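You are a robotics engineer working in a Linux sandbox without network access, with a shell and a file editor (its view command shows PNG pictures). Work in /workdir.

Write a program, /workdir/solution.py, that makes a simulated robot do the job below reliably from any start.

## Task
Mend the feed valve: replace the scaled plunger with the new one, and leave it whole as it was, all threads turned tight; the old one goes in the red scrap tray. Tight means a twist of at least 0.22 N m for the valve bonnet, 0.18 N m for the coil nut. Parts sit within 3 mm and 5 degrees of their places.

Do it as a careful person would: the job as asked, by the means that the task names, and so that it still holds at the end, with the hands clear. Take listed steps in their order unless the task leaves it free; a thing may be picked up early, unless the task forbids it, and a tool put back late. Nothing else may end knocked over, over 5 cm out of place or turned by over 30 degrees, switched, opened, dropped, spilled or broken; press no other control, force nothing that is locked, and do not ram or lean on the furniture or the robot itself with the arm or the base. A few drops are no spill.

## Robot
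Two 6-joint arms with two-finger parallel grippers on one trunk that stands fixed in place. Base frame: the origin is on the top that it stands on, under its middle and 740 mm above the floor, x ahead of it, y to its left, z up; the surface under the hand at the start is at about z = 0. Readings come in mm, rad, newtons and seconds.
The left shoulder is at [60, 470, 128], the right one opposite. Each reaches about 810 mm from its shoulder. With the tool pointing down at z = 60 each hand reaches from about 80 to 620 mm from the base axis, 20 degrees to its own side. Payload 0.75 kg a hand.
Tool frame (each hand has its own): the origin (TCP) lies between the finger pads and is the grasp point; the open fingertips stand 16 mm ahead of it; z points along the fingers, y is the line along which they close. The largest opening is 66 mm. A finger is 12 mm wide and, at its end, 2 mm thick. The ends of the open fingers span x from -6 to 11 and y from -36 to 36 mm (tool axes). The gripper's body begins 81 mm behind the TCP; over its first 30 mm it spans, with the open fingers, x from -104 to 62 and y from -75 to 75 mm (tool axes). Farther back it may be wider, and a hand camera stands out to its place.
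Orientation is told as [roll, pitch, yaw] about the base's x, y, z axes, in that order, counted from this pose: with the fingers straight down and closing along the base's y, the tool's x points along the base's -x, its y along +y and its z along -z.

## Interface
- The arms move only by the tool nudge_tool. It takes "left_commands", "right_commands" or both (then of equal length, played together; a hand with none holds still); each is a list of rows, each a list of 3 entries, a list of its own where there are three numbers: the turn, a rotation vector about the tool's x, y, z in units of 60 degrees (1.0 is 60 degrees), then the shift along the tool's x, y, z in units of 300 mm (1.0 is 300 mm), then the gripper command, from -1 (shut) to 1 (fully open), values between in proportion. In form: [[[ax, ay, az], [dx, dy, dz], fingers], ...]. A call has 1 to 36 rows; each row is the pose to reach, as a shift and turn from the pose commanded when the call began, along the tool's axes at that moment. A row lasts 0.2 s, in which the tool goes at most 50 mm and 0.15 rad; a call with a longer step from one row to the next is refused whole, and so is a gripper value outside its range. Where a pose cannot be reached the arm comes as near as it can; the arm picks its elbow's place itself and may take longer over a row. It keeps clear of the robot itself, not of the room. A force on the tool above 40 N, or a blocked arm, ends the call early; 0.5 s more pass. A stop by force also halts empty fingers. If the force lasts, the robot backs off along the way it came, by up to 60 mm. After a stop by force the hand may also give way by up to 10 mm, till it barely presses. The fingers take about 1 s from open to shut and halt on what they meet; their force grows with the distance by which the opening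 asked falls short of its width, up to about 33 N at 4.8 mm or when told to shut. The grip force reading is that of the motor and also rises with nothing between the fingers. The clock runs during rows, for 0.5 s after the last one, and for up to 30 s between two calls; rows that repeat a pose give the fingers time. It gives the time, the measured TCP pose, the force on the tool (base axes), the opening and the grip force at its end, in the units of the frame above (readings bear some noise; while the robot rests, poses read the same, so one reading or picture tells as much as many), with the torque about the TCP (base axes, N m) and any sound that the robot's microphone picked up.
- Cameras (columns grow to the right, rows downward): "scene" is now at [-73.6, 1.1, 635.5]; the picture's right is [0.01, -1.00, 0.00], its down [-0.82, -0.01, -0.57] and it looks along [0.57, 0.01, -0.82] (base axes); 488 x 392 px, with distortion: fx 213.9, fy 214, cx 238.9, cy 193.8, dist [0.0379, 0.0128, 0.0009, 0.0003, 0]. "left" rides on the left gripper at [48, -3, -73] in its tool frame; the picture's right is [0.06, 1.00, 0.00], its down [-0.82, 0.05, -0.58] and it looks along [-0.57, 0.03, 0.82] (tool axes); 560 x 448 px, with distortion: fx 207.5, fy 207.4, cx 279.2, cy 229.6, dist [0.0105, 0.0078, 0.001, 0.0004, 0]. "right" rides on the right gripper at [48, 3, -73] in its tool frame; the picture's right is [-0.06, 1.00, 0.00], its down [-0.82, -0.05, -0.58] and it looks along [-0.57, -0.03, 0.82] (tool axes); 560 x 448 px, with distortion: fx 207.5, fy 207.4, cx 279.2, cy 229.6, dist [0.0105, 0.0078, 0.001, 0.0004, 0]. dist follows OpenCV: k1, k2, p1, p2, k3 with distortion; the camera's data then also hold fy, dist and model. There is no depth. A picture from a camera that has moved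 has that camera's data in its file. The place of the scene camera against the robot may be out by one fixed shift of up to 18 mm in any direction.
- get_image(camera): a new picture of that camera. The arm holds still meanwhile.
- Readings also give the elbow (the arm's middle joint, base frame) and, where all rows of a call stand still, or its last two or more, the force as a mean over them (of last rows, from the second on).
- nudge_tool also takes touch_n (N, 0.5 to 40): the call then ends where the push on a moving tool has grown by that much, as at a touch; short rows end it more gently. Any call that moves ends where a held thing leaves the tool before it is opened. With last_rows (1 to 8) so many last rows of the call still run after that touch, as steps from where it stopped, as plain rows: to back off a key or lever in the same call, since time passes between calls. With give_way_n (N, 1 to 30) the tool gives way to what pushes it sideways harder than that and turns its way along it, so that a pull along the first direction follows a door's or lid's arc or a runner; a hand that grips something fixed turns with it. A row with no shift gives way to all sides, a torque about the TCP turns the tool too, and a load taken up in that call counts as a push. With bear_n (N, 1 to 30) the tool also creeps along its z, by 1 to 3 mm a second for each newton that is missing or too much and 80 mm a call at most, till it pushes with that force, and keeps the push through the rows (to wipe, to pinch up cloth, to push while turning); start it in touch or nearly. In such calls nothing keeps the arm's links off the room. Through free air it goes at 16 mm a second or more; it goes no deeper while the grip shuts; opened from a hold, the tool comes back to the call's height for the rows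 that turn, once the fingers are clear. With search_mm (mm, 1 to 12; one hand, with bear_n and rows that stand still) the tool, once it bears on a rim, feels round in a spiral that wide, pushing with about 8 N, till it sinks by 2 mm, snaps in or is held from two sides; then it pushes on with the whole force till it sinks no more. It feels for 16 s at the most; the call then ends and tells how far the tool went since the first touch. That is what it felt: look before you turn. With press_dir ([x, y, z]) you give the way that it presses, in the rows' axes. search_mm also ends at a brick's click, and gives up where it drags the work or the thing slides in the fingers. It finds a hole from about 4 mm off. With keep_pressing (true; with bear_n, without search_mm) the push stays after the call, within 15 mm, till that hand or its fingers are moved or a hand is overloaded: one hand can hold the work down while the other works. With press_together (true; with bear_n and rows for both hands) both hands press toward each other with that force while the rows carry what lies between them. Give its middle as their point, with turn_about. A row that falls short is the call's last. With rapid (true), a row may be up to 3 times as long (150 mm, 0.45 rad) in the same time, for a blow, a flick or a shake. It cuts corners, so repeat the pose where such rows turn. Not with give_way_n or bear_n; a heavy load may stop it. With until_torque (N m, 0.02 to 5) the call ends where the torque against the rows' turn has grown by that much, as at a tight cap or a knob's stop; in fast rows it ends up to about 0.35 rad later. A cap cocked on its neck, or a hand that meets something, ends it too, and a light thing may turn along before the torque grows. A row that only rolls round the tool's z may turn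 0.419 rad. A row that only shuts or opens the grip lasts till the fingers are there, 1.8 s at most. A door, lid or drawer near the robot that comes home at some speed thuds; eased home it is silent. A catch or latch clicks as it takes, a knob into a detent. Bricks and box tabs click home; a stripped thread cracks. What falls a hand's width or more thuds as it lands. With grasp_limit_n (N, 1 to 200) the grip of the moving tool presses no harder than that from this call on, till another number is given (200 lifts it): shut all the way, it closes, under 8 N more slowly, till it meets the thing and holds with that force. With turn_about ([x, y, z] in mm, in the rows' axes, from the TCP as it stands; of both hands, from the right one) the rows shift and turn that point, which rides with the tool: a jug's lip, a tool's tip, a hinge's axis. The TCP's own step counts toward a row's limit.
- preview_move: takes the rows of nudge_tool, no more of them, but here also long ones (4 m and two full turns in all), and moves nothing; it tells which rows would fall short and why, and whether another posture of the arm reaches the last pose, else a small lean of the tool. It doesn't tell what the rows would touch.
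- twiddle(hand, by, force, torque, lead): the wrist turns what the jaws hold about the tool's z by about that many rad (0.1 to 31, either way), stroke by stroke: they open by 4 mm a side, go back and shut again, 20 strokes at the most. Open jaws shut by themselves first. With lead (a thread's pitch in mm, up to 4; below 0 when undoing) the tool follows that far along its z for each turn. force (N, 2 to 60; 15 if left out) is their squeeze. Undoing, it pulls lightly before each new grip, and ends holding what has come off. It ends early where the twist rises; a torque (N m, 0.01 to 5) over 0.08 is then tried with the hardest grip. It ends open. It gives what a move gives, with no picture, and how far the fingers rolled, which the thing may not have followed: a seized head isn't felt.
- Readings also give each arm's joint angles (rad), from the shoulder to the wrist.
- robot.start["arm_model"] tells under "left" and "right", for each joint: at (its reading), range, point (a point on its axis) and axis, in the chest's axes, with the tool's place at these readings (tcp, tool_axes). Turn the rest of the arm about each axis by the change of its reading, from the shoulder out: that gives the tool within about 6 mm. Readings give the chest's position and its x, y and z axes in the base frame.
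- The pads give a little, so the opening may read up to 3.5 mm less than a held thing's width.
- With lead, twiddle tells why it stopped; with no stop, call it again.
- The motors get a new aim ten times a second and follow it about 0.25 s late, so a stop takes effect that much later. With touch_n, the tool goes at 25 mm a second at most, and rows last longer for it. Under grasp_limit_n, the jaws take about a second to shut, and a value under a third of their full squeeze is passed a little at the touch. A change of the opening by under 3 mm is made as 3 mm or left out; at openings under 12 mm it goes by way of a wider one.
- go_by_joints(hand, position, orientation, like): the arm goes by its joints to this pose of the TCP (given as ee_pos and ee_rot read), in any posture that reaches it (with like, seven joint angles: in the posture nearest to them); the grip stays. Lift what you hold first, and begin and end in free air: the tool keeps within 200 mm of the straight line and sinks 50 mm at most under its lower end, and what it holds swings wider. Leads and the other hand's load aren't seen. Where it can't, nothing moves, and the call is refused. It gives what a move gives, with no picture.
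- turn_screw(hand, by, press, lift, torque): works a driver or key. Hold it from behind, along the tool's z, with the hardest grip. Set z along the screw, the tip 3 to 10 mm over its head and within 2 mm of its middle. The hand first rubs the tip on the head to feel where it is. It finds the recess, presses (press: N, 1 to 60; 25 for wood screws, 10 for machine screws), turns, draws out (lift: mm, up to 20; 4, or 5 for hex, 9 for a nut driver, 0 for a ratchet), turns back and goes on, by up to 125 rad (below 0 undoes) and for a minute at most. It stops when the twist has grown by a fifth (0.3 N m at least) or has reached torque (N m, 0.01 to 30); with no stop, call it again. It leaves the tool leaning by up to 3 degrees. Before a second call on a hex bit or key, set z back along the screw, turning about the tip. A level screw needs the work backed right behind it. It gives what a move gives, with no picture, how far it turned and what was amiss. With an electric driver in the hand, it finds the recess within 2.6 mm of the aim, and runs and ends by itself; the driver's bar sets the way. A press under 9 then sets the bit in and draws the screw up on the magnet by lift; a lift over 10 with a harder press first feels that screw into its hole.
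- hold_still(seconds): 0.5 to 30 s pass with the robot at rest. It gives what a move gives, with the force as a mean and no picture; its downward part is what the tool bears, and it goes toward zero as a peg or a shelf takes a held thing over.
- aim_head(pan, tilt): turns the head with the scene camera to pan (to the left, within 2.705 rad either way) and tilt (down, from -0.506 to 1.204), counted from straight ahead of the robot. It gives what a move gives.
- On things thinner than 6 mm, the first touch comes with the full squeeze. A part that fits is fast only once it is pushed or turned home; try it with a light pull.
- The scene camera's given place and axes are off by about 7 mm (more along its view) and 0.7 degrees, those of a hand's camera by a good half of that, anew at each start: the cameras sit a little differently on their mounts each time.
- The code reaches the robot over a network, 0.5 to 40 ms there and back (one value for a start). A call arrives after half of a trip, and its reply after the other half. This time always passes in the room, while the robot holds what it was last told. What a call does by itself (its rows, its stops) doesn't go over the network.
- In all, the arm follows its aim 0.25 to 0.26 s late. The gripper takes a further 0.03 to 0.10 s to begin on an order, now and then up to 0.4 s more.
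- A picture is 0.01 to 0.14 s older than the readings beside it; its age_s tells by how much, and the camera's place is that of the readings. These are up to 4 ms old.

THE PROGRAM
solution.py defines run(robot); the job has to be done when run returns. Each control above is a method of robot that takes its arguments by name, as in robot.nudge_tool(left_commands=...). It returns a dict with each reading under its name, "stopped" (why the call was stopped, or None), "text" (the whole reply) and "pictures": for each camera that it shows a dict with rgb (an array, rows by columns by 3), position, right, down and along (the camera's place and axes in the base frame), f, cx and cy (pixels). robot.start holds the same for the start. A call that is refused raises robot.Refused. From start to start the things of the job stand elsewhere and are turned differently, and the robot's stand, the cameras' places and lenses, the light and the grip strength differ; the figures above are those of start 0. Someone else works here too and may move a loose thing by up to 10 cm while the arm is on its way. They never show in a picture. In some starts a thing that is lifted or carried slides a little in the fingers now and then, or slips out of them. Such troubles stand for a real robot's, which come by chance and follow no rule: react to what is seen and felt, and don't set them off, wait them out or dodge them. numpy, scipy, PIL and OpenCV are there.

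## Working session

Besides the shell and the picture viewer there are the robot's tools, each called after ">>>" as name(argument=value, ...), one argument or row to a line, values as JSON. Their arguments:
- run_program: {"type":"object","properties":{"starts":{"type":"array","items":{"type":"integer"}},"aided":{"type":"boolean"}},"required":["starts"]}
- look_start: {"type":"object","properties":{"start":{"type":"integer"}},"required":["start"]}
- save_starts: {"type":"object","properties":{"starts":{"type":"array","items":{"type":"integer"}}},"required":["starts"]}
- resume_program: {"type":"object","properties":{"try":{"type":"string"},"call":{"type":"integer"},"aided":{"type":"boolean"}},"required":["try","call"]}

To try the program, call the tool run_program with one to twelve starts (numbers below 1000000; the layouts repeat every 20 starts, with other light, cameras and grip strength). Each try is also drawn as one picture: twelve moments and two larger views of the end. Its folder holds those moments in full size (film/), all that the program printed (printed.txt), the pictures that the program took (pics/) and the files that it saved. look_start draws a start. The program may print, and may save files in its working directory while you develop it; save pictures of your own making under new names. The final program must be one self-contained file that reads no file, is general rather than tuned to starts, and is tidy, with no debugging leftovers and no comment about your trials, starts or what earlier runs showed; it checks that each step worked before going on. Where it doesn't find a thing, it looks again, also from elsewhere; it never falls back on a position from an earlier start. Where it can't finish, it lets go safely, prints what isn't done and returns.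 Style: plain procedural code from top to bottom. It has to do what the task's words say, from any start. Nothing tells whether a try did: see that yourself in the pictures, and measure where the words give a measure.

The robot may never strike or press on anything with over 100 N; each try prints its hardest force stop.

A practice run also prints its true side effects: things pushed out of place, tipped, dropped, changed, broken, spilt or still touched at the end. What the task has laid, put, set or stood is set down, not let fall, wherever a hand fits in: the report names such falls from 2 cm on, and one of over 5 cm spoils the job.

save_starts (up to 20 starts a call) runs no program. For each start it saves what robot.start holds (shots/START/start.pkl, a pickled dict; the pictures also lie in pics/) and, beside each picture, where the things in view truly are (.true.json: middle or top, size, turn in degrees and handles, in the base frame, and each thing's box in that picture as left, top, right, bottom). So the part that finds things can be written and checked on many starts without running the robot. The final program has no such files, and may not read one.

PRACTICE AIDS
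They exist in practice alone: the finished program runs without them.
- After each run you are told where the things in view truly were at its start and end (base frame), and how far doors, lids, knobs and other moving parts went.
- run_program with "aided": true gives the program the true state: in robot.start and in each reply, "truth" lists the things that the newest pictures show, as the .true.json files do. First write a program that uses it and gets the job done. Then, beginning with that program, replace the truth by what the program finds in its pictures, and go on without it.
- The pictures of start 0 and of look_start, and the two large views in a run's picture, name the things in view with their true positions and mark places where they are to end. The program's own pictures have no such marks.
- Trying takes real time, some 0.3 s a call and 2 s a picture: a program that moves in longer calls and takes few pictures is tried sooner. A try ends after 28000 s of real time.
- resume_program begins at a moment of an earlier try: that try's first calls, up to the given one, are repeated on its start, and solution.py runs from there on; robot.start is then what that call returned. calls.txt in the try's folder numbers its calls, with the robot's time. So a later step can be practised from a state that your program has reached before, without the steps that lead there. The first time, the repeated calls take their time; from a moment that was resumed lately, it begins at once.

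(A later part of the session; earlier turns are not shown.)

View /tmp/m.png

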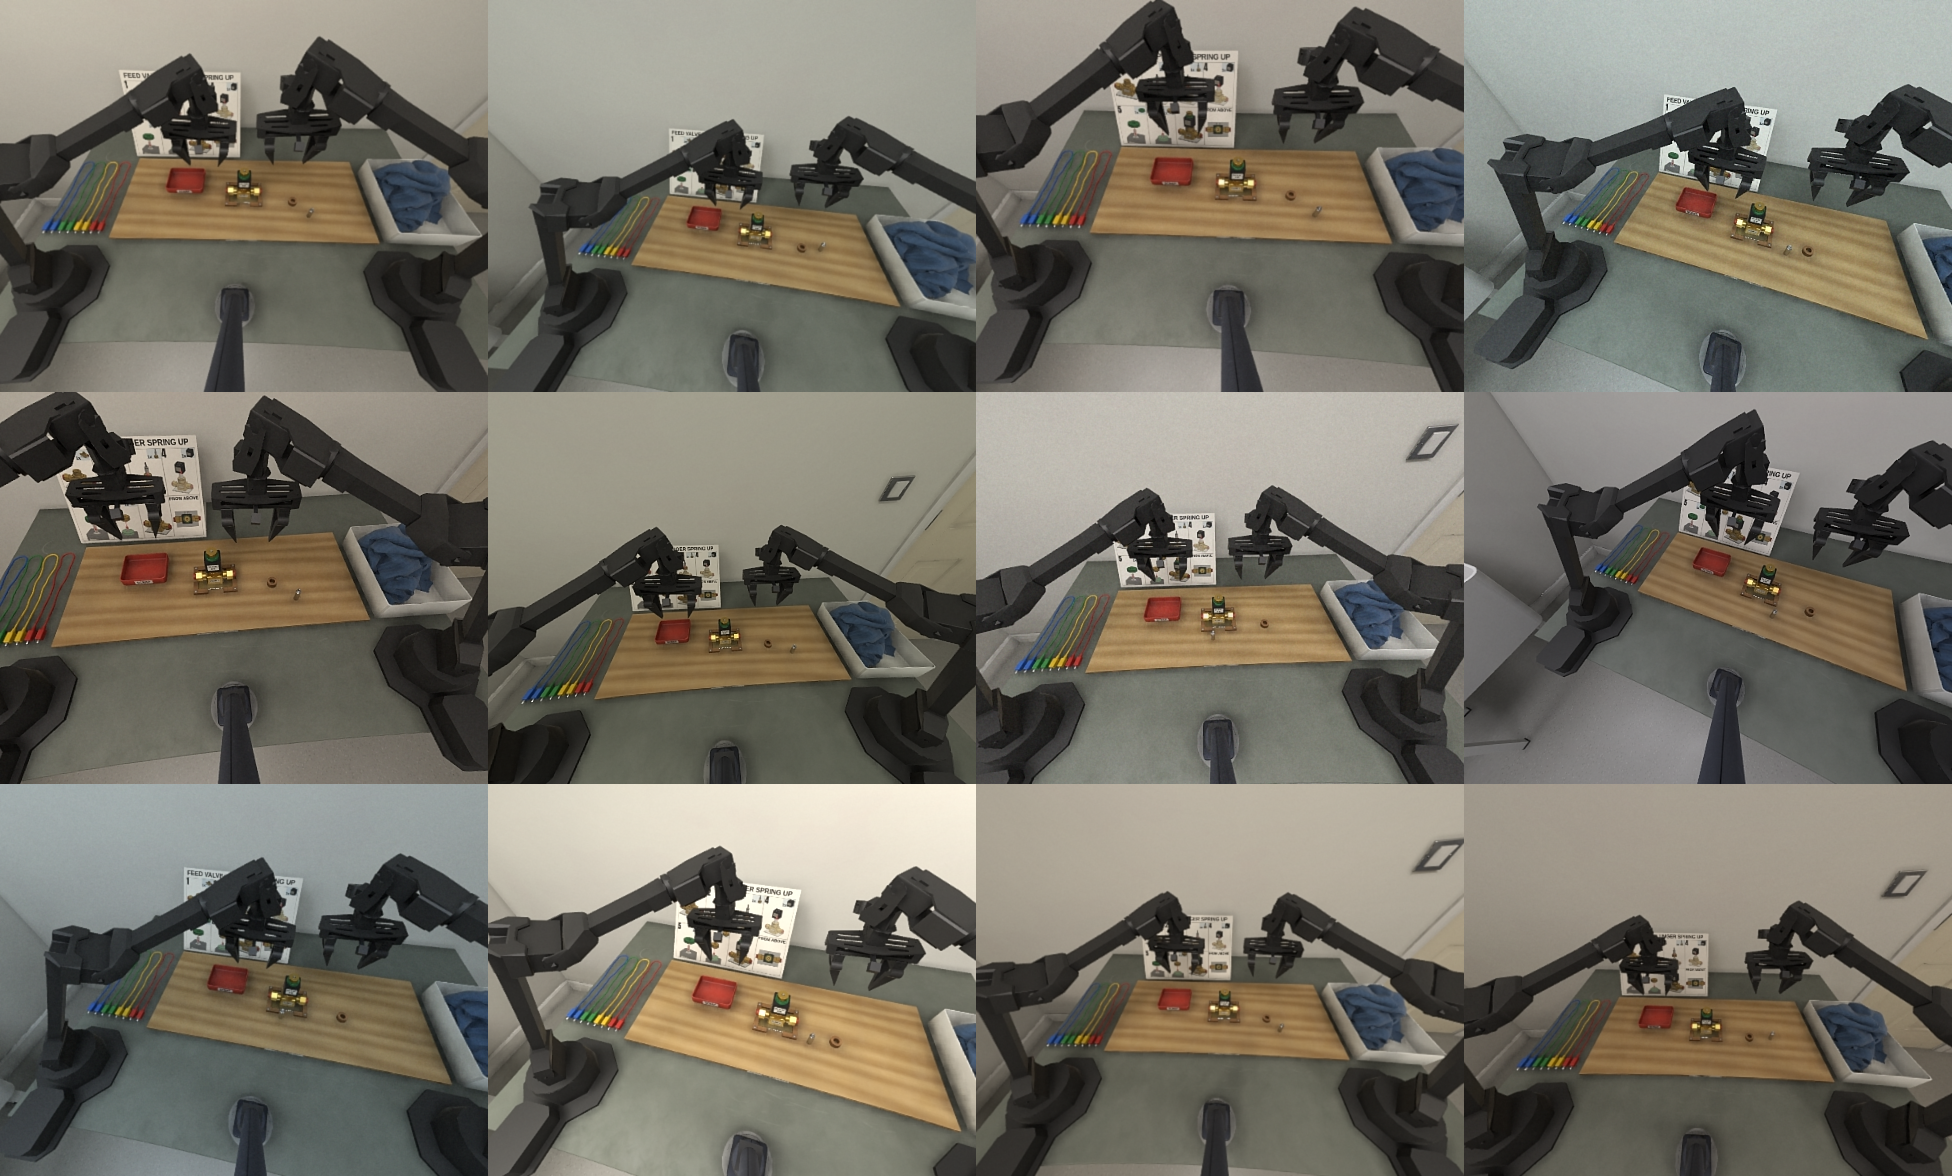

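```bash
cd /workdir; python3 -c "
import json,pickle
for s in range(20):
    T={}
    for c in ['scene','left','right']:
        for t in json.load(open(f'shots/{s}/pics/000_{c}.true.json'))['things']:
            if 'centre' in t and 'size' in t: T[t['name']]=t
            elif 'top' not in t: print(t)
    d=pickle.load(open(f'shots/{s}/start.pkl','rb'))
    print(s,d['left_ee_pos'],d['right_ee_pos'],d['head pan, tilt'], d['pictures']['left']['f'], d['pictures']['right']['f'],d['pictures']['right']['cx'],d['pictures']['right']['dist'])
    print('    ',[(n,t['centre'],t['yaw']) for n,t in T.items() if n in ('new plunger','feed valve body','red scrap tray','valve coil')])
"
```

```text
0 [277.2, 81.1, 271.7] [261.9, -121.2, 303.7] [0.014, 0.969] 207.5 207.5 279.2 [0.0105 0.0078 0.001  0.0004 0.    ]
     [('new plunger', [271.0, -237.0, 38.0], 171.0), ('valve coil', [360.0, -20.0, 101.0], -90.0), ('feed valve body', [355.0, -20.0, 43.0], -90.0), ('red scrap tray', [405.0, 190.0, 26.0], -90.0)]
1 [279.0, 73.2, 271.3] [317.6, -154.4, 272.4] [0.136, 0.773] 207.5 207.5 279.2 [0.0105 0.0078 0.001  0.0004 0.    ]
     [('new plunger', [328.0, -254.0, 38.0], -54.0), ('valve coil', [360.0, -20.0, 101.0], -90.0), ('feed valve body', [355.0, -20.0, 43.0], -90.0), ('red scrap tray', [405.0, 190.0, 26.0], -90.0)]
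{'name': 'red lead', 'centre': [381.0, 450.0, 3.0], 'corners': [[246.0, 462.0, 7.0], [246.0, 438.0, 7.0], [503.0, 437.0, 2.0], [505.0, 465.0, 2.0]], 'top_z': 7.0, 'box': [100, 151, 136, 213]}
{'name': 'red lead', 'centre': [381.0, 450.0, 3.0], 'corners': [[246.0, 462.0, 7.0], [246.0, 438.0, 7.0], [503.0, 437.0, 2.0], [505.0, 465.0, 2.0]], 'top_z': 7.0, 'box': [434, 82, 554, 240]}
{'name': 'red lead', 'centre': [381.0, 450.0, 3.0], 'corners': [[246.0, 462.0, 7.0], [246.0, 438.0, 7.0], [503.0, 437.0, 2.0], [505.0, 465.0, 2.0]], 'top_z': 7.0}
2 [334.8, 112.3, 271.5] [316.2, -156.7, 272.4] [0.044, 0.979] 207.5 207.5 279.2 [0.0105 0.0078 0.001  0.0004 0.    ]
     [('new plunger', [260.0, -250.0, 38.0], 125.0), ('valve coil', [360.0, -20.0, 101.0], -90.0), ('feed valve body', [355.0, -20.0, 43.0], -90.0), ('red scrap tray', [405.0, 190.0, 26.0], -90.0)]
3 [274.9, 88.6, 271.5] [317.5, -155.3, 272.2] [0.304, 0.85] 207.5 207.5 279.2 [0.0105 0.0078 0.001  0.0004 0.    ]
     [('new plunger', [299.0, -128.0, 38.0], -34.0), ('valve coil', [360.0, -20.0, 101.0], -90.0), ('feed valve body', [355.0, -20.0, 43.0], -90.0), ('red scrap tray', [405.0, 190.0, 26.0], -90.0)]
{'name': 'red lead', 'centre': [381.0, 500.0, 3.0], 'corners': [[246.0, 512.0, 7.0], [246.0, 488.0, 7.0], [503.0, 487.0, 2.0], [505.0, 515.0, 2.0]], 'top_z': 7.0, 'box': [34, 160, 75, 235]}
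{'name': 'red lead', 'centre': [381.0, 500.0, 3.0], 'corners': [[246.0, 512.0, 7.0], [246.0, 488.0, 7.0], [503.0, 487.0, 2.0], [505.0, 515.0, 2.0]], 'top_z': 7.0, 'box': [428, 92, 532, 223]}
{'name': 'red lead', 'centre': [381.0, 500.0, 3.0], 'corners': [[246.0, 512.0, 7.0], [246.0, 488.0, 7.0], [503.0, 487.0, 2.0], [505.0, 515.0, 2.0]], 'top_z': 7.0}
4 [308.1, 174.1, 272.9] [280.0, -67.6, 271.1] [-0.098, 0.983] 207.5 207.5 279.2 [0.0105 0.0078 0.001  0.0004 0.    ]
     [('new plunger', [265.0, -200.0, 38.0], -66.0), ('valve coil', [360.0, 30.0, 101.0], -90.0), ('feed valve body', [355.0, 30.0, 43.0], -90.0), ('red scrap tray', [405.0, 240.0, 26.0], -90.0)]
5 [268.3, 107.4, 294.5] [322.6, -144.2, 272.1] [-0.059, 0.719] 207.5 207.5 279.2 [0.0105 0.0078 0.001  0.0004 0.    ]
     [('new plunger', [287.0, -272.0, 38.0], -36.0), ('valve coil', [360.0, -20.0, 101.0], -90.0), ('feed valve body', [355.0, -20.0, 43.0], -90.0), ('red scrap tray', [405.0, 190.0, 26.0], -90.0)]
{'name': 'red lead', 'centre': [381.0, 451.0, 3.0], 'corners': [[246.0, 462.0, 7.0], [246.0, 438.0, 7.0], [503.0, 437.0, 2.0], [505.0, 465.0, 2.0]], 'top_z': 7.0, 'box': [98, 203, 133, 262]}
{'name': 'red lead', 'centre': [381.0, 451.0, 3.0], 'corners': [[246.0, 462.0, 7.0], [246.0, 438.0, 7.0], [503.0, 437.0, 2.0], [505.0, 465.0, 2.0]], 'top_z': 7.0, 'box': [430, 65, 548, 215]}
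{'name': 'red lead', 'centre': [381.0, 451.0, 3.0], 'corners': [[246.0, 462.0, 7.0], [246.0, 438.0, 7.0], [503.0, 437.0, 2.0], [505.0, 465.0, 2.0]], 'top_z': 7.0}
6 [331.0, 123.6, 271.8] [333.3, -116.1, 271.7] [-0.035, 0.813] 207.5 207.5 279.2 [0.0105 0.0078 0.001  0.0004 0.    ]
     [('new plunger', [275.0, 2.0, 38.0], 3.0), ('valve coil', [360.0, -20.0, 101.0], -90.0), ('feed valve body', [355.0, -20.0, 43.0], -90.0), ('red scrap tray', [405.0, 190.0, 26.0], -90.0)]
7 [270.0, 104.5, 310.9] [325.3, -137.8, 271.4] [0.389, 0.976] 207.5 207.5 279.2 [0.0105 0.0078 0.001  0.0004 0.    ]
     [('new plunger', [261.0, -77.0, 38.0], -177.0), ('valve coil', [360.0, -20.0, 101.0], -90.0), ('feed valve body', [355.0, -20.0, 43.0], -90.0), ('red scrap tray', [405.0, 190.0, 26.0], -90.0)]
8 [283.2, 55.4, 271.3] [313.3, -162.0, 272.3] [0.171, 0.892] 207.5 207.5 279.2 [0.0105 0.0078 0.001  0.0004 0.    ]
     [('new plunger', [291.0, -53.0, 38.0], 60.0), ('valve coil', [360.0, -70.0, 101.0], -90.0), ('feed valve body', [355.0, -70.0, 43.0], -90.0), ('red scrap tray', [405.0, 140.0, 26.0], -90.0)]
{'name': 'red lead', 'centre': [381.0, 450.0, 3.0], 'corners': [[246.0, 462.0, 7.0], [246.0, 438.0, 7.0], [503.0, 437.0, 2.0], [505.0, 465.0, 2.0]], 'top_z': 7.0, 'box': [129, 176, 173, 234]}
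{'name': 'red lead', 'centre': [381.0, 450.0, 3.0], 'corners': [[246.0, 462.0, 7.0], [246.0, 438.0, 7.0], [503.0, 437.0, 2.0], [505.0, 465.0, 2.0]], 'top_z': 7.0, 'box': [444, 82, 557, 237]}
{'name': 'red lead', 'centre': [381.0, 450.0, 3.0], 'corners': [[246.0, 462.0, 7.0], [246.0, 438.0, 7.0], [503.0, 437.0, 2.0], [505.0, 465.0, 2.0]], 'top_z': 7.0}
9 [328.9, 129.7, 271.6] [324.3, -139.7, 271.9] [0.264, 0.841] 207.5 207.5 279.2 [0.0105 0.0078 0.001  0.0004 0.    ]
     [('new plunger', [306.0, -119.0, 38.0], 107.0), ('valve coil', [360.0, -20.0, 101.0], -90.0), ('feed valve body', [355.0, -20.0, 43.0], -90.0), ('red scrap tray', [405.0, 190.0, 26.0], -90.0)]
{'name': 'red lead', 'centre': [381.0, 451.0, 3.0], 'corners': [[246.0, 462.0, 7.0], [246.0, 438.0, 7.0], [503.0, 437.0, 2.0], [505.0, 465.0, 2.0]], 'top_z': 7.0, 'box': [120, 199, 153, 250]}
{'name': 'red lead', 'centre': [381.0, 451.0, 3.0], 'corners': [[246.0, 462.0, 7.0], [246.0, 438.0, 7.0], [503.0, 437.0, 2.0], [505.0, 465.0, 2.0]], 'top_z': 7.0, 'box': [433, 50, 554, 219]}
{'name': 'red lead', 'centre': [381.0, 451.0, 3.0], 'corners': [[246.0, 462.0, 7.0], [246.0, 438.0, 7.0], [503.0, 437.0, 2.0], [505.0, 465.0, 2.0]], 'top_z': 7.0}
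10 [332.8, 120.4, 271.5] [325.3, -136.3, 271.7] [0.044, 0.789] 207.5 207.5 279.2 [0.0105 0.0078 0.001  0.0004 0.    ]
     [('new plunger', [276.0, -230.0, 38.0], 124.0), ('valve coil', [360.0, -20.0, 101.0], -90.0), ('feed valve body', [355.0, -20.0, 43.0], -90.0), ('red scrap tray', [405.0, 190.0, 26.0], -90.0)]
{'name': 'red lead', 'centre': [381.0, 450.0, 3.0], 'corners': [[246.0, 462.0, 7.0], [246.0, 438.0, 7.0], [503.0, 437.0, 2.0], [505.0, 465.0, 2.0]], 'top_z': 7.0, 'box': [107, 216, 147, 271]}
{'name': 'red lead', 'centre': [381.0, 450.0, 3.0], 'corners': [[246.0, 462.0, 7.0], [246.0, 438.0, 7.0], [503.0, 437.0, 2.0], [505.0, 465.0, 2.0]], 'top_z': 7.0, 'box': [418, 78, 521, 235]}
{'name': 'red lead', 'centre': [381.0, 450.0, 3.0], 'corners': [[246.0, 462.0, 7.0], [246.0, 438.0, 7.0], [503.0, 437.0, 2.0], [505.0, 465.0, 2.0]], 'top_z': 7.0}
11 [324.6, 139.2, 271.9] [303.1, -182.4, 315.1] [0.028, 0.723] 207.5 207.5 279.2 [0.0105 0.0078 0.001  0.0004 0.    ]
     [('new plunger', [324.0, -271.0, 38.0], -117.0), ('valve coil', [360.0, -20.0, 101.0], -90.0), ('red scrap tray', [405.0, 190.0, 26.0], -90.0), ('feed valve body', [355.0, -20.0, 43.0], -90.0)]
{'name': 'red lead', 'centre': [381.0, 450.0, 3.0], 'corners': [[246.0, 462.0, 7.0], [246.0, 438.0, 7.0], [503.0, 437.0, 2.0], [505.0, 465.0, 2.0]], 'top_z': 7.0, 'box': [84, 171, 102, 230]}
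{'name': 'blue work t-shirt', 'centre': [358.0, -558.0, 48.0], 'corners': [[210.0, -494.0, 11.0], [257.0, -643.0, 6.0], [433.0, -622.0, 65.0], [429.0, -468.0, 8.0]], 'top_z': 148.0, 'own_corners': [[349.0, -465.0, 9.0], [377.0, -569.0, 6.0], [228.0, -478.0, 16.0], [417.0, -489.0, 5.0]], 'lies_open': 0.12, 'neck': [325.0, -667.0, 9.0], 'box': [308, 114, 363, 174]}
{'name': 'red lead', 'centre': [381.0, 450.0, 3.0], 'corners': [[246.0, 462.0, 7.0], [246.0, 438.0, 7.0], [503.0, 437.0, 2.0], [505.0, 465.0, 2.0]], 'top_z': 7.0, 'box': [423, 47, 556, 223]}
{'name': 'blue work t-shirt', 'centre': [358.0, -558.0, 48.0], 'corners': [[210.0, -494.0, 11.0], [257.0, -643.0, 6.0], [433.0, -622.0, 65.0], [429.0, -468.0, 8.0]], 'top_z': 148.0, 'own_corners': [[349.0, -465.0, 9.0], [377.0, -569.0, 6.0], [228.0, -478.0, 16.0], [417.0, -489.0, 5.0]], 'lies_open': 0.12, 'neck': [325.0, -667.0, 9.0]}
{'name': 'red lead', 'centre': [381.0, 450.0, 3.0], 'corners': [[246.0, 462.0, 7.0], [246.0, 438.0, 7.0], [503.0, 437.0, 2.0], [505.0, 465.0, 2.0]], 'top_z': 7.0}
{'name': 'blue work t-shirt', 'centre': [358.0, -558.0, 48.0], 'corners': [[210.0, -494.0, 11.0], [257.0, -643.0, 6.0], [433.0, -622.0, 65.0], [429.0, -468.0, 8.0]], 'top_z': 148.0, 'own_corners': [[349.0, -465.0, 9.0], [377.0, -569.0, 6.0], [228.0, -478.0, 16.0], [417.0, -489.0, 5.0]], 'lies_open': 0.12, 'neck': [325.0, -667.0, 9.0], 'box': [-26, 35, 107, 238]}
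12 [329.2, 129.4, 271.8] [301.7, -184.3, 272.8] [-0.262, 1.072] 207.5 207.5 279.2 [0.0105 0.0078 0.001  0.0004 0.    ]
     [('new plunger', [237.0, -194.0, 38.0], 10.0), ('valve coil', [360.0, -20.0, 101.0], -90.0), ('red scrap tray', [405.0, 190.0, 26.0], -90.0), ('feed valve body', [355.0, -20.0, 43.0], -90.0)]
{'name': 'red lead', 'centre': [381.0, 451.0, 3.0], 'corners': [[246.0, 462.0, 7.0], [246.0, 438.0, 7.0], [503.0, 437.0, 2.0], [505.0, 465.0, 2.0]], 'top_z': 7.0, 'box': [95, 166, 125, 225]}
{'name': 'red lead', 'centre': [381.0, 451.0, 3.0], 'corners': [[246.0, 462.0, 7.0], [246.0, 438.0, 7.0], [503.0, 437.0, 2.0], [505.0, 465.0, 2.0]], 'top_z': 7.0, 'box': [419, 70, 525, 222]}
{'name': 'red lead', 'centre': [381.0, 451.0, 3.0], 'corners': [[246.0, 462.0, 7.0], [246.0, 438.0, 7.0], [503.0, 437.0, 2.0], [505.0, 465.0, 2.0]], 'top_z': 7.0, 'box': [566, 211, 576, 231]}
13 [325.4, 137.5, 271.6] [264.9, -115.3, 310.1] [-0.052, 1.0] 207.5 207.5 279.2 [0.0105 0.0078 0.001  0.0004 0.    ]
     [('new plunger', [267.0, -120.0, 38.0], -152.0), ('valve coil', [360.0, -20.0, 101.0], -90.0), ('red scrap tray', [405.0, 190.0, 26.0], -90.0), ('feed valve body', [355.0, -20.0, 43.0], -90.0)]
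{'name': 'red lead', 'centre': [381.0, 450.0, 3.0], 'corners': [[246.0, 462.0, 7.0], [246.0, 438.0, 7.0], [503.0, 437.0, 2.0], [505.0, 465.0, 2.0]], 'top_z': 7.0, 'box': [22, 202, 68, 285]}
{'name': 'yellow lead', 'centre': [381.0, 498.0, 3.0], 'corners': [[246.0, 509.0, 7.0], [246.0, 485.0, 7.0], [504.0, 489.0, 2.0], [505.0, 512.0, 2.0]], 'top_z': 7.0, 'box': [0, 205, 51, 288]}
{'name': 'red lead', 'centre': [381.0, 450.0, 3.0], 'corners': [[246.0, 462.0, 7.0], [246.0, 438.0, 7.0], [503.0, 437.0, 2.0], [505.0, 465.0, 2.0]], 'top_z': 7.0, 'box': [414, 71, 517, 214]}
{'name': 'yellow lead', 'centre': [381.0, 498.0, 3.0], 'corners': [[246.0, 509.0, 7.0], [246.0, 485.0, 7.0], [504.0, 489.0, 2.0], [505.0, 512.0, 2.0]], 'top_z': 7.0, 'box': [433, 72, 551, 221]}
{'name': 'red lead', 'centre': [381.0, 450.0, 3.0], 'corners': [[246.0, 462.0, 7.0], [246.0, 438.0, 7.0], [503.0, 437.0, 2.0], [505.0, 465.0, 2.0]], 'top_z': 7.0}
{'name': 'yellow lead', 'centre': [381.0, 498.0, 3.0], 'corners': [[246.0, 509.0, 7.0], [246.0, 485.0, 7.0], [504.0, 489.0, 2.0], [505.0, 512.0, 2.0]], 'top_z': 7.0}
14 [324.2, 141.3, 272.1] [332.1, -117.7, 271.6] [-0.162, 0.873] 207.5 207.5 279.2 [0.0105 0.0078 0.001  0.0004 0.    ]
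     [('new plunger', [269.0, -181.0, 38.0], 12.0), ('valve coil', [360.0, -20.0, 101.0], -90.0), ('feed valve body', [355.0, -20.0, 43.0], -90.0), ('red scrap tray', [405.0, 190.0, 26.0], -90.0)]
{'name': 'red lead', 'centre': [381.0, 450.0, 3.0], 'corners': [[246.0, 462.0, 7.0], [246.0, 438.0, 7.0], [503.0, 437.0, 2.0], [505.0, 465.0, 2.0]], 'top_z': 7.0, 'box': [149, 145, 183, 188]}
{'name': 'red lead', 'centre': [381.0, 450.0, 3.0], 'corners': [[246.0, 462.0, 7.0], [246.0, 438.0, 7.0], [503.0, 437.0, 2.0], [505.0, 465.0, 2.0]], 'top_z': 7.0, 'box': [409, 73, 532, 222]}
{'name': 'red lead', 'centre': [381.0, 450.0, 3.0], 'corners': [[246.0, 462.0, 7.0], [246.0, 438.0, 7.0], [503.0, 437.0, 2.0], [505.0, 465.0, 2.0]], 'top_z': 7.0}
15 [328.6, 129.3, 271.3] [321.1, -146.0, 272.1] [0.264, 0.979] 207.5 207.5 279.2 [0.0105 0.0078 0.001  0.0004 0.    ]
     [('new plunger', [234.0, -204.0, 38.0], -115.0), ('valve coil', [360.0, -20.0, 101.0], -90.0), ('red scrap tray', [405.0, 190.0, 26.0], -90.0), ('feed valve body', [355.0, -20.0, 43.0], -90.0)]
{'name': 'red lead', 'centre': [381.0, 451.0, 3.0], 'corners': [[246.0, 462.0, 7.0], [246.0, 438.0, 7.0], [503.0, 437.0, 2.0], [505.0, 465.0, 2.0]], 'top_z': 7.0, 'box': [99, 141, 135, 203]}
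{'name': 'blue work t-shirt', 'centre': [358.0, -558.0, 48.0], 'corners': [[210.0, -494.0, 11.0], [257.0, -643.0, 6.0], [433.0, -621.0, 65.0], [429.0, -468.0, 8.0]], 'top_z': 148.0, 'own_corners': [[349.0, -465.0, 9.0], [377.0, -568.0, 6.0], [228.0, -477.0, 16.0], [417.0, -489.0, 5.0]], 'lies_open': 0.12, 'neck': [326.0, -667.0, 9.0], 'box': [405, 150, 492, 233]}
{'name': 'red lead', 'centre': [381.0, 451.0, 3.0], 'corners': [[246.0, 462.0, 7.0], [246.0, 438.0, 7.0], [503.0, 437.0, 2.0], [505.0, 465.0, 2.0]], 'top_z': 7.0, 'box': [413, 51, 527, 218]}
{'name': 'blue work t-shirt', 'centre': [358.0, -558.0, 48.0], 'corners': [[210.0, -494.0, 11.0], [257.0, -643.0, 6.0], [433.0, -621.0, 65.0], [429.0, -468.0, 8.0]], 'top_z': 148.0, 'own_corners': [[349.0, -465.0, 9.0], [377.0, -568.0, 6.0], [228.0, -477.0, 16.0], [417.0, -489.0, 5.0]], 'lies_open': 0.12, 'neck': [326.0, -667.0, 9.0]}
{'name': 'red lead', 'centre': [381.0, 451.0, 3.0], 'corners': [[246.0, 462.0, 7.0], [246.0, 438.0, 7.0], [503.0, 437.0, 2.0], [505.0, 465.0, 2.0]], 'top_z': 7.0}
{'name': 'blue work t-shirt', 'centre': [358.0, -558.0, 48.0], 'corners': [[210.0, -494.0, 11.0], [257.0, -643.0, 6.0], [433.0, -621.0, 65.0], [429.0, -468.0, 8.0]], 'top_z': 148.0, 'own_corners': [[349.0, -465.0, 9.0], [377.0, -568.0, 6.0], [228.0, -477.0, 16.0], [417.0, -489.0, 5.0]], 'lies_open': 0.12, 'neck': [326.0, -667.0, 9.0], 'box': [-25, 45, 106, 243]}
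16 [332.2, 120.5, 271.8] [302.1, -182.7, 272.3] [0.077, 1.028] 207.5 207.5 279.2 [0.0105 0.0078 0.001  0.0004 0.    ]
     [('new plunger', [309.0, -280.0, 38.0], -71.0), ('valve coil', [360.0, -20.0, 101.0], -90.0), ('red scrap tray', [405.0, 190.0, 26.0], -90.0), ('feed valve body', [355.0, -20.0, 43.0], -90.0)]
17 [275.7, 87.2, 272.0] [309.8, -170.9, 272.5] [-0.185, 1.037] 207.5 207.5 279.2 [0.0105 0.0078 0.001  0.0004 0.    ]
     [('new plunger', [275.0, -202.0, 38.0], -17.0), ('valve coil', [360.0, -20.0, 101.0], -90.0), ('feed valve body', [355.0, -20.0, 43.0], -90.0), ('red scrap tray', [405.0, 190.0, 26.0], -90.0)]
18 [292.0, 200.4, 272.6] [285.0, -40.7, 271.1] [-0.042, 0.836] 207.5 207.5 279.2 [0.0105 0.0078 0.001  0.0004 0.    ]
     [('new plunger', [326.0, -185.0, 38.0], -114.0), ('valve coil', [359.0, 80.0, 101.0], -90.0), ('feed valve body', [355.0, 80.0, 43.0], -90.0), ('red scrap tray', [405.0, 290.0, 26.0], -90.0)]
19 [261.1, 125.9, 310.0] [310.4, -168.7, 271.9] [0.056, 0.935] 207.5 207.5 279.2 [0.0105 0.0078 0.001  0.0004 0.    ]
     [('new plunger', [284.0, -179.0, 38.0], -109.0), ('valve coil', [360.0, -20.0, 101.0], -90.0), ('feed valve body', [355.0, -20.0, 43.0], -90.0), ('red scrap tray', [405.0, 190.0, 26.0], -90.0)]
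```

```bash
mkdir -p /workdir/dev; cd /workdir; cat > dev/base0.py <<'EOF'
import numpy as np, cv2, pickle, math
from scipy.spatial.transform import Rotation as Rot
R0=np.diag([-1.,1,-1])
def rpy(r,p,y): return Rot.from_euler('xyz',[r,p,y]).as_matrix()@R0
def pose(r,h): return np.array(r[h+'_ee_pos'],float), rpy(*r[h+'_ee_rot'])
S={}
def init(robot):
    S['r']=robot.start
    for h in ('left','right'):
        S[h]=pose(robot.start,h); S[h+'g']=1.0
def move(robot,h,p,R,g=None,step=35,rstep=0.12,hold=0,**kw):
    p0,Rc=S[h]
    if g is not None: S[h+'g']=g
    d=Rc.T@(np.array(p,float)-p0); rv=Rot.from_matrix(Rc.T@R).as_rotvec()
    n=int(max(1,math.ceil(np.linalg.norm(d)/step),math.ceil(np.linalg.norm(rv)/rstep)))
    rows=[[list(rv*k/n/(math.pi/3)),list(d*k/n/300),S[h+'g']] for k in range(1,n+1)]
    rows+= [rows[-1]]*hold
    r=robot.nudge_tool(**{h+'_commands':rows},**kw)
    S[h]=(np.array(p,float),R); S['r']=r
    print('move',h,np.round(p,1),'->',r[h+'_ee_pos'],r[h+'_ee_rot'],'F',r[h+'_contact_force'],r['stopped'],r['clock'],list(r.get('pictures',{})))
    return r
EOF
cat dev/base0.py > solution.py; cat >> solution.py <<'EOF'
def run(robot):
    init(robot)
    out=[]
    def pic(c):
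        r=robot.get_image(camera=c); out.append(r); return r
    r=move(robot,'right',[250,-300,280],rpy(0,0,0))
    print(r['text'])
    move(robot,'left',[430,130,270],rpy(0,-0.7,0)); r=pic('left'); print(r['text'], r.keys())
    move(robot,'left',[500,110,270],rpy(0,-0.8,0)); pic('left')
    move(robot,'left',[500,290,270],rpy(0,-0.8,0)); pic('left')
    move(robot,'left',[490,290,170],rpy(0,-0.8,0)); pic('left')
    move(robot,'left',[490,130,170],rpy(0,-0.8,0)); pic('left')
    move(robot,'left',[400,130,270],rpy(0,-0.3,0))
    move(robot,'left',[250,250,270],rpy(0,0,0))
    move(robot,'right',[355,-20,200],rpy(0,0,0)); pic('right')
    move(robot,'right',[355,-20,175],rpy(0,0,0)); pic('right')
    move(robot,'right',[300,-20,175],rpy(0,-0.5,0)); pic('right')
    move(robot,'right',[300,-20,120],rpy(0,-0.7,0)); pic('right')
    move(robot,'right',[300,-20,200],rpy(0,-0.3,0))
    move(robot,'right',[355,-80,200],rpy(0,0,1.57))
    move(robot,'right',[355,-80,130],rpy(0,-0.5,1.57)); pic('right')
    move(robot,'right',[355,-120,200],rpy(0,0,1.0))
    move(robot,'right',[271,-237,200],rpy(0,0,0))
    move(robot,'right',[271,-237,100],rpy(0,0,0)); pic('right')
    move(robot,'right',[250,-237,70],rpy(0,-0.5,0)); pic('right')
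    pickle.dump(out,open('out.pkl','wb'))
EOF
```

```text
(no output)
```

>>> run_program(
  starts=[0],
  aided=true,
)

```text
start 0: the program ran to its end; ended at 31 s after 31 calls; force stops 0; side effects: none; picture: runs/003_start0/film.png
truly, at the start (base frame, mm): new plunger middle [271.0, -237.0, 38.0], turned 171.0 degrees; valve coil middle [360.0, -20.0, 101.0], turned -90.0 degrees; coil washer middle [355.0, -20.0, 126.0], turned -90.0 degrees; valve bonnet middle [355.0, -20.0, 102.0], turned -90.0 degrees; coil nut middle [355.0, -20.0, 137.0], turned -90.0 degrees; red scrap tray top [405.0, 190.0, 16.0], turned -180.0 degrees; feed valve body middle [355.0, -20.0, 43.0], turned -90.0 degrees; valve kit board middle [355.0, -20.0, 14.0], turned -90.0 degrees; red scrap tray middle [405.0, 190.0, 26.0], turned -90.0 degrees; valve leaflet middle [643.0, 209.0, 133.0], turned -89.0 degrees; red plug middle [224.0, 438.0, 7.0], turned -90.0 degrees
truly, at the end (base frame, mm): new plunger middle [271.0, -237.0, 38.0], turned 171.0 degrees; valve coil middle [360.0, -20.0, 101.0], turned -90.0 degrees; coil washer middle [355.0, -20.0, 126.0], turned -90.0 degrees; valve bonnet middle [355.0, -20.0, 102.0], turned -90.0 degrees; coil nut middle [355.0, -20.0, 137.0], turned -90.0 degrees; red scrap tray top [405.0, 190.0, 16.0], turned -180.0 degrees; feed valve body middle [355.0, -20.0, 43.0], turned -90.0 degrees; valve kit board middle [355.0, -20.0, 14.0], turned -90.0 degrees; red scrap tray middle [405.0, 190.0, 26.0], turned -90.0 degrees; red plug middle [224.0, 438.0, 7.0], turned -90.0 degrees; red plug middle [224.0, 462.0, 7.0], turned -90.0 degrees; yellow plug middle [224.0, 485.0, 7.0], turned -90.0 degrees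; blue work t-shirt middle [358.0, -558.0, 48.0], its own corners (two of the hem, then the upper outer ends) [[349.0, -465.0, 9.0], [377.0, -568.0, 6.0], [228.0, -477.0, 16.0], [417.0, -489.0, 5.0]], the middle of its top edge [326.0, -667.0, 9.0], 12% lying open; white laundry tote middle [335.0, -566.0, 38.0], turned -180.0 degrees; red lead middle [381.0, 451.0, 3.0]; yellow plug middle [224.0, 509.0, 7.0], turned -90.0 degrees
1.054]
left_elbow: [138.8, 329.0, 388.0]
right_ee_pos: [251.1, -299.0, 281.1]
right_ee_rot: [0.009, 0.003, -0.003]
right_contact_force: [3.1, 4.4, 4.8]
right_ft_torque: [-0.07, 0.03, -0.12]
right_grip_width: 66.0
right_grasp_force: 0.0
right_joint angles: [0.723, -0.328, 0.0, 1.733, 0.009, 1.733, 0.726]
right_elbow: [29.9, -497.0, 431.0]
right joints allow a turn about the tool's z of: [2.269, -3.665]
chest position: [-0.1, -0.0, 128.1]
chest axes: [[1.0, 0.0, 0.0], [0.0, 1.0, 0.0], [0.0, 0.0, 1.0]]
head pan, tilt: [0.014, 0.969]
move left [430 130 270] -> [427.4, 126.2, 262.9] [0.014, -0.681, -0.019] F [5.4, -8.0, 2.7] None 3.5 []
taken dict_keys(['stopped', 'text', 'taken', 'truth', 'pictures'])
move left [500 110 270] -> [495.2, 110.6, 267.4] [-0.009, -0.783, 0.005] F [-6.1, 5.8, -3.1] None 4.6 []
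move left [500 290 270] -> [501.7, 288.5, 263.5] [-0.014, -0.782, 0.012] F [4.9, -4.6, 1.5] None 6.3 []
move left [490 290 170] -> [491.6, 290.3, 174.6] [-0.026, -0.796, 0.023] F [1.1, 0.5, 2.8] None 7.5 []
move left [490 130 170] -> [488.5, 133.2, 168.6] [-0.001, -0.791, -0.005] F [-4.3, 4.4, -1.4] None 9.0 []
move left [400 130 270] -> [400.4, 133.8, 269.4] [0.0, -0.3, 0.004] F [-5.5, 7.4, -4.8] None 10.6 []
move left [250 250 270] -> [251.0, 247.2, 270.0] [-0.009, -0.007, -0.007] F [3.5, -3.6, 2.8] None 12.3 []
move right [355 -20 200] -> [355.5, -21.6, 200.9] [0.0, 0.009, 0.002] F [-6.1, -9.7, -4.1] None 14.6 []
move right [355 -20 175] -> [357.0, -19.2, 164.8] [-0.012, 0.016, 0.0] F [11.3, 13.8, 3.1] None 15.4 []
move right [300 -20 175] -> [300.9, -19.4, 166.9] [-0.016, -0.49, 0.009] F [4.2, 10.7, 0.6] None 17.1 []
move right [300 -20 120] -> [301.3, -20.5, 125.8] [0.016, -0.695, -0.01] F [0.5, 1.2, 3.3] None 18.0 []
move right [300 -20 200] -> [298.0, -21.6, 199.5] [-0.002, -0.304, 0.007] F [-4.7, -9.9, -3.5] None 19.4 []
move right [355 -80 200] -> [352.8, -80.5, 200.1] [0.002, 0.004, 1.567] F [-6.4, -8.8, -5.3] None 22.7 []
move right [355 -80 130] -> [354.7, -78.2, 124.4] [0.017, -0.489, 1.567] F [4.8, 7.3, 0.2] None 24.2 []
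move right [ 355 -120  200] -> [354.7, -122.9, 200.0] [0.004, -0.002, 0.998] F [-5.0, -8.7, -3.2] None 26.1 []
move right [ 271 -237  200] -> [270.0, -233.8, 199.6] [0.0, 0.007, 0.012] F [3.8, 4.6, 2.7] None 28.5 []
move right [ 271 -237  100] -> [270.7, -233.4, 105.1] [0.012, -0.004, 0.007] F [-0.2, 1.3, 2.3] None 29.6 []
move right [ 250 -237   70] -> [251.0, -235.5, 71.3] [0.005, -0.497, -0.009] F [1.8, 4.7, 0.6] None 31.1 []
```

```bash
cd /workdir; ls runs/003_start0 runs/003_start0/pics runs/003_start0/film; head -20 runs/003_start0/calls.txt | cut -c1-200; cat > dev/mont.py <<'EOF'
import sys,glob
from PIL import Image,ImageDraw
def mont(files,out='/tmp/m.png',cols=3,crop=None,scale=1,flip=False):
    ims=[]
    for f in files:
        im=Image.open(f).convert('RGB')
        if crop: im=im.crop(crop)
        if scale!=1: im=im.resize((int(im.width*scale),int(im.height*scale)),Image.LANCZOS)
        if flip and 'scene' not in f: im=im.rotate(180)
        ImageDraw.Draw(im).text((3,3),'/'.join(f.split('/')[-3:][::2]),fill=(255,255,0))
        ims.append(im)
    w=max(i.width for i in ims);h=max(i.height for i in ims)
    cols=min(cols,len(ims))
    W=Image.new('RGB',(w*cols,h*((len(ims)+cols-1)//cols)))
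    for k,i in enumerate(ims): W.paste(i,((k%cols)*w,(k//cols)*h))
    W.save(out)
if __name__=='__main__':
    import argparse
    a=argparse.ArgumentParser();a.add_argument('f',nargs='+');a.add_argument('-o',default='/tmp/m.png');a.add_argument('-c',type=int,default=3);a.add_argument('-s',type=float,default=1);a.add_argument('-r',action='store_true');a.add_argument('-k',default=None)
    a=a.parse_args(); mont(a.f,a.o,a.c,tuple(map(int,a.k.split(','))) if a.k else None,a.s,a.r)
EOF
python3 dev/mont.py -r $(ls runs/003_start0/pics/*left.png | tail -5)
```

```text
runs/003_start0:
calls.txt
film
film.png
out.pkl
pics
printed.txt
solution.py

runs/003_start0/film:
00_0s.png
01_6s.png
02_6s.png
03_12s.png
04_12s.png
05_18s.png
06_18s.png
07_24s.png
08_24s.png
09_30s.png
10_30s.png
11_31s.png

runs/003_start0/pics:
000_left.json
000_left.png
000_right.json
000_right.png
000_scene.json
000_scene.png
003_left.json
003_left.png
005_left.json
005_left.png
008_left.json
008_left.png
010_left.json
010_left.png
012_left.json
012_left.png
017_right.json
017_right.png
019_right.json
019_right.png
021_right.json
021_right.png
024_right.json
024_right.png
029_right.json
029_right.png
034_right.json
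034_right.png
036_right.json
036_right.png
1 1.8 s nudge_tool
2 3.5 s nudge_tool
3 3.5 s get_image
4 4.6 s nudge_tool
5 4.6 s get_image
6 6.3 s nudge_tool
7 6.3 s get_image
8 7.5 s nudge_tool
9 7.5 s get_image
10 9.0 s nudge_tool
11 9.0 s get_image
12 10.6 s nudge_tool
13 12.3 s nudge_tool
14 14.6 s nudge_tool
15 14.6 s get_image
16 15.4 s nudge_tool
17 15.4 s get_image
18 17.1 s nudge_tool
19 17.1 s get_image
20 18.0 s nudge_tool
```

View /tmp/m.png

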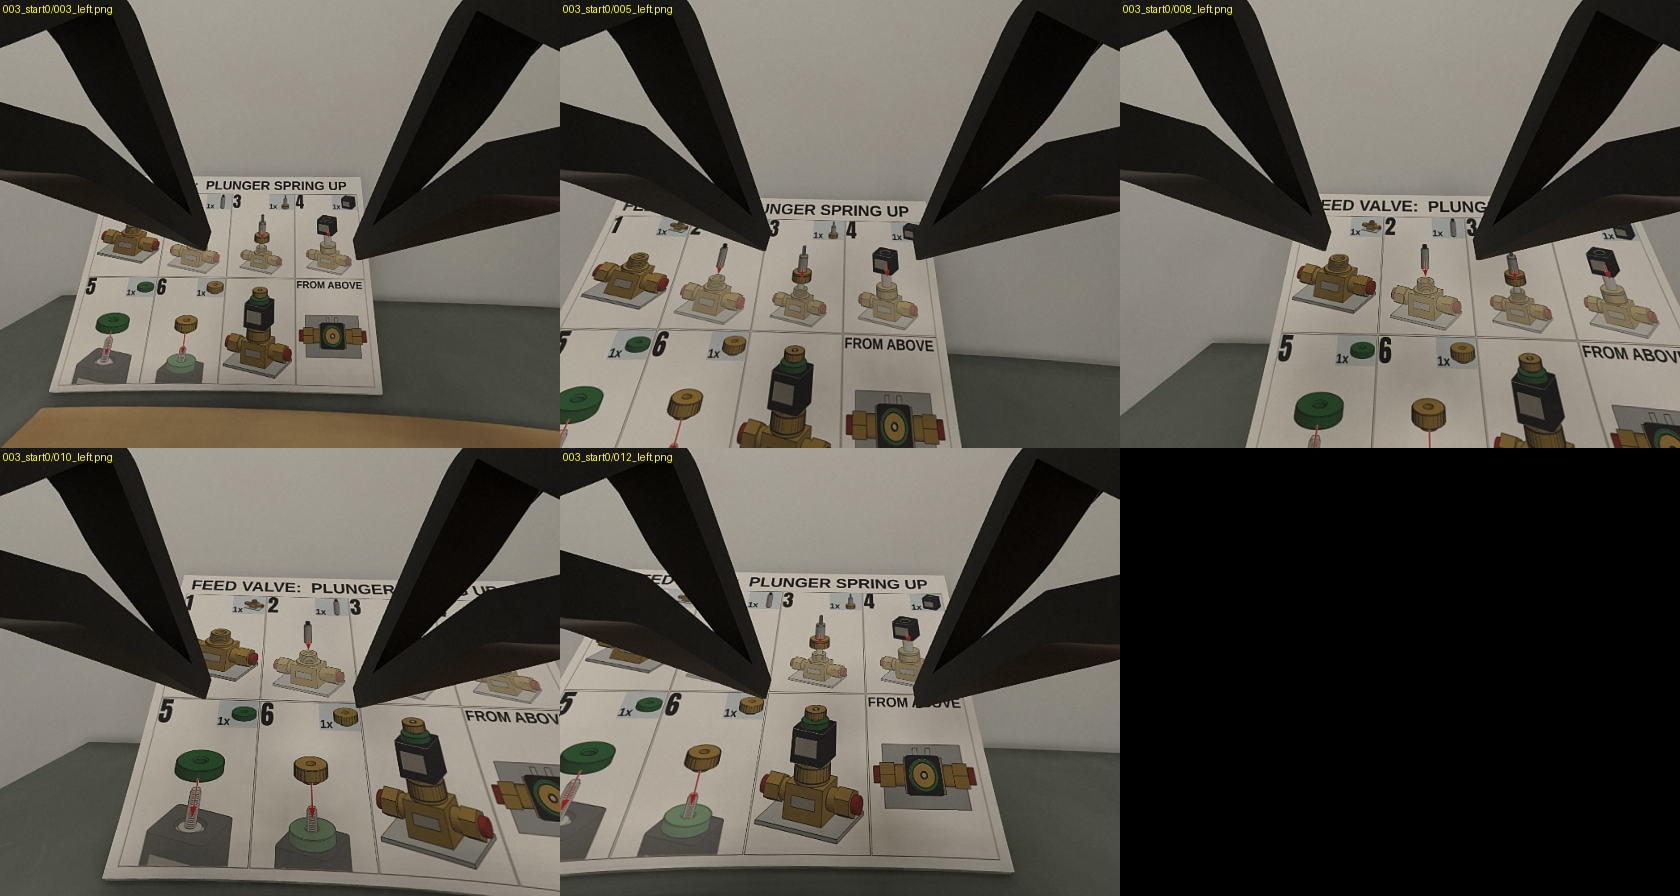

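```bash
cd /workdir; python3 dev/mont.py -r -k 130,30,430,330 -s 2 $(ls runs/003_start0/pics/*right.png | tail -7 | grep -v 017)
```

```text
(no output)
```

View /tmp/m.png

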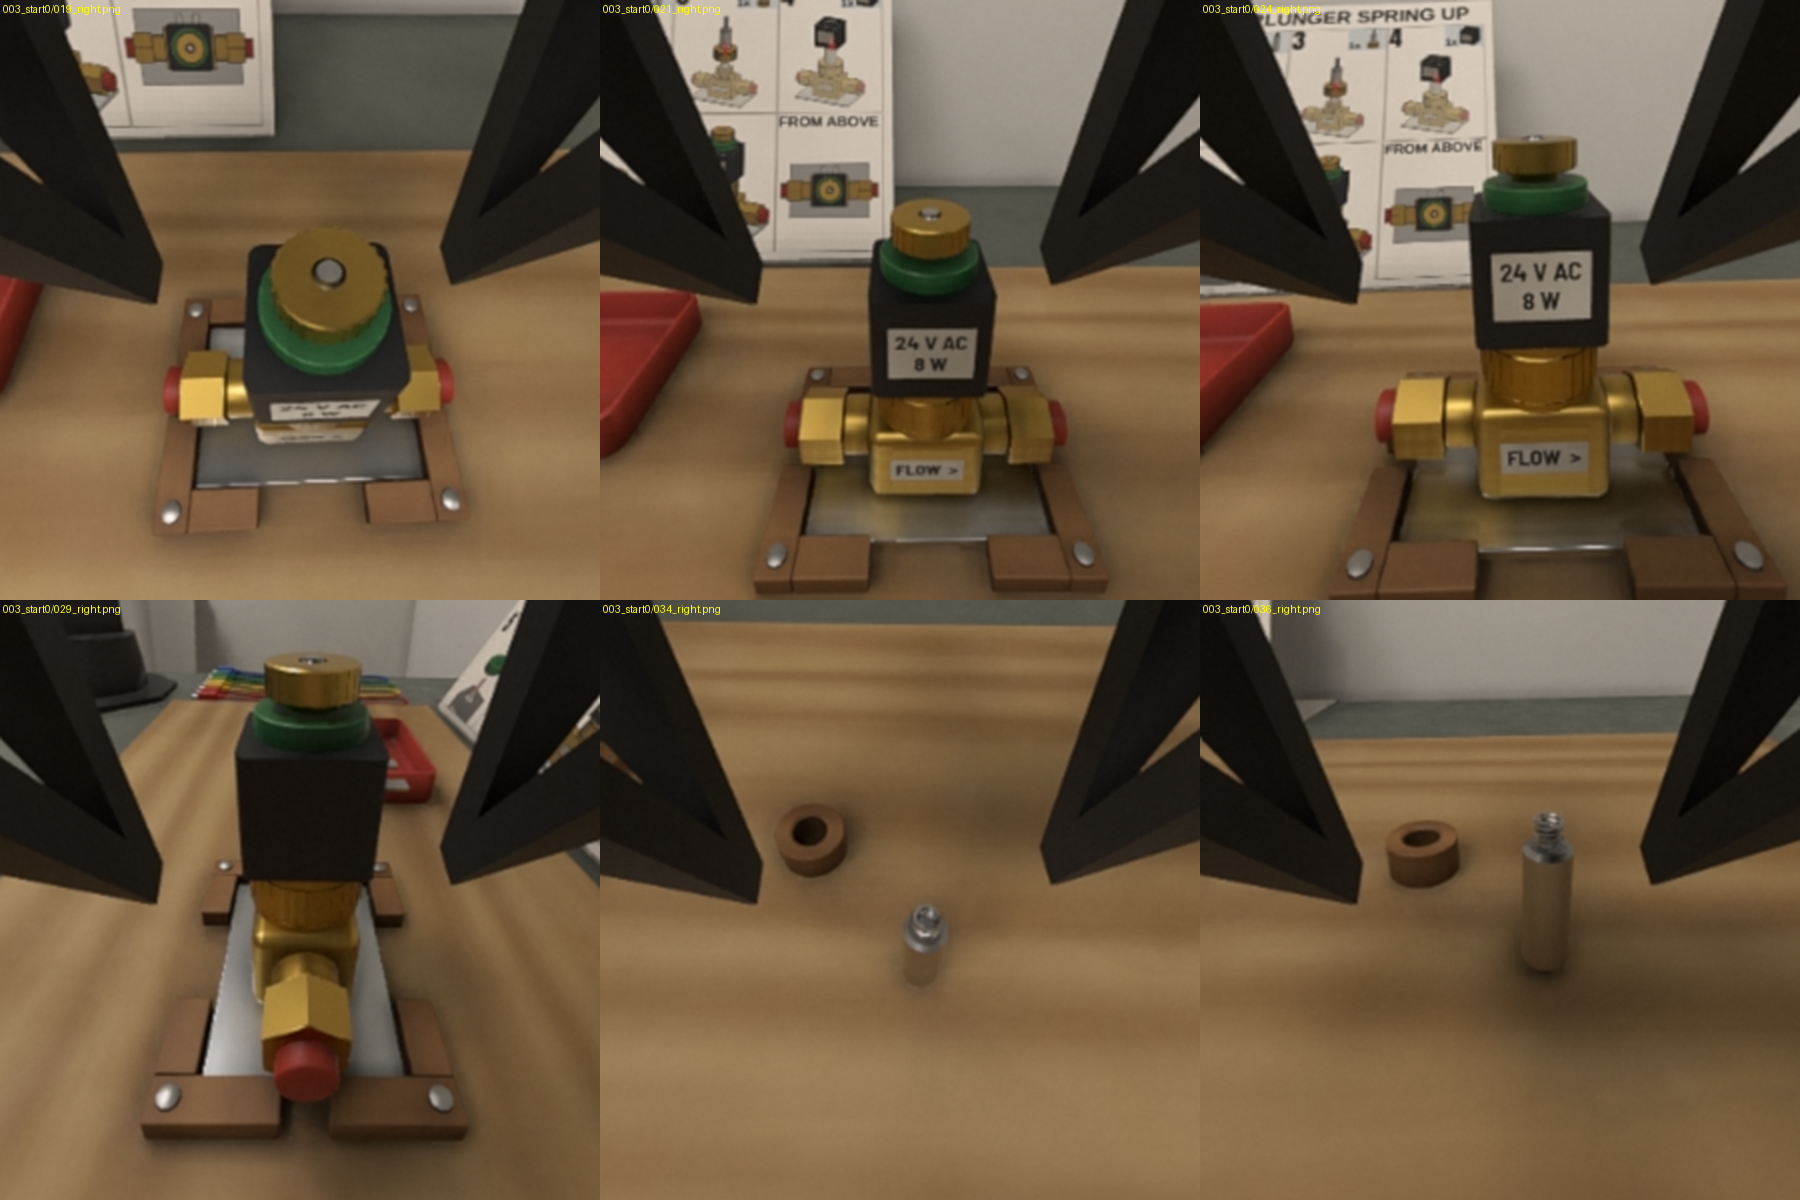

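```bash
cd /workdir; cat dev/base0.py > solution.py; cat >> solution.py <<'EOF'
def run(robot):
    init(robot)
    out=[]
    h='right'
    def rows(L,**kw):
        p0,Rc=S[h]
        rr=[[list(Rot.from_matrix(Rc.T@R).as_rotvec()/(math.pi/3)),list(Rc.T@(np.array(p,float)-p0)/300),S[h+'g']] for p,R in L]
        r=robot.nudge_tool(right_commands=rr,**kw); S[h]=(np.array(L[-1][0],float),L[-1][1]); S['r']=r
        return r
    def pic(c='right'):
        r=robot.get_image(camera=c); out.append((S['r'],r,S[h])); return r
    def show(t,r):
        p,R=pose(r,h)
        print(t,np.round(S[h][0],1),'err',np.round(p-S[h][0],1),np.round(np.degrees(Rot.from_matrix(R@S[h][1].T).as_rotvec()),2),'F',r[h+'_contact_force'],r[h+'_ft_torque'],r['right_joint angles'])
    move(robot,'left',[250,250,270],rpy(0,0,0))
    P=np.array([355,-20,190.]); R=rpy(0,0,0)
    move(robot,h,P,R); pic()
    show('hold',robot.hold_still(seconds=2))
    for ax in range(3):
        for k in [1,2,3,4,6,8,6,4,3,2,1,0,-1,-2,-4,-6,-8,-4,0]:
            d=np.zeros(3); d[ax]=k
            r=rows([(P+d,R)]); show('ax%d'%ax,r)
            if k in (8,-8,0): pic()
    for ax in range(3):
        for sg in (1,-1):
            d=np.zeros(3); d[ax]=30*sg
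            rows([(P+d,R)]); r=rows([(P+d/2,R),(P,R)]); show('plain',r); pic()
    pickle.dump(out,open('out.pkl','wb'))
EOF
```

```text
(no output)
```

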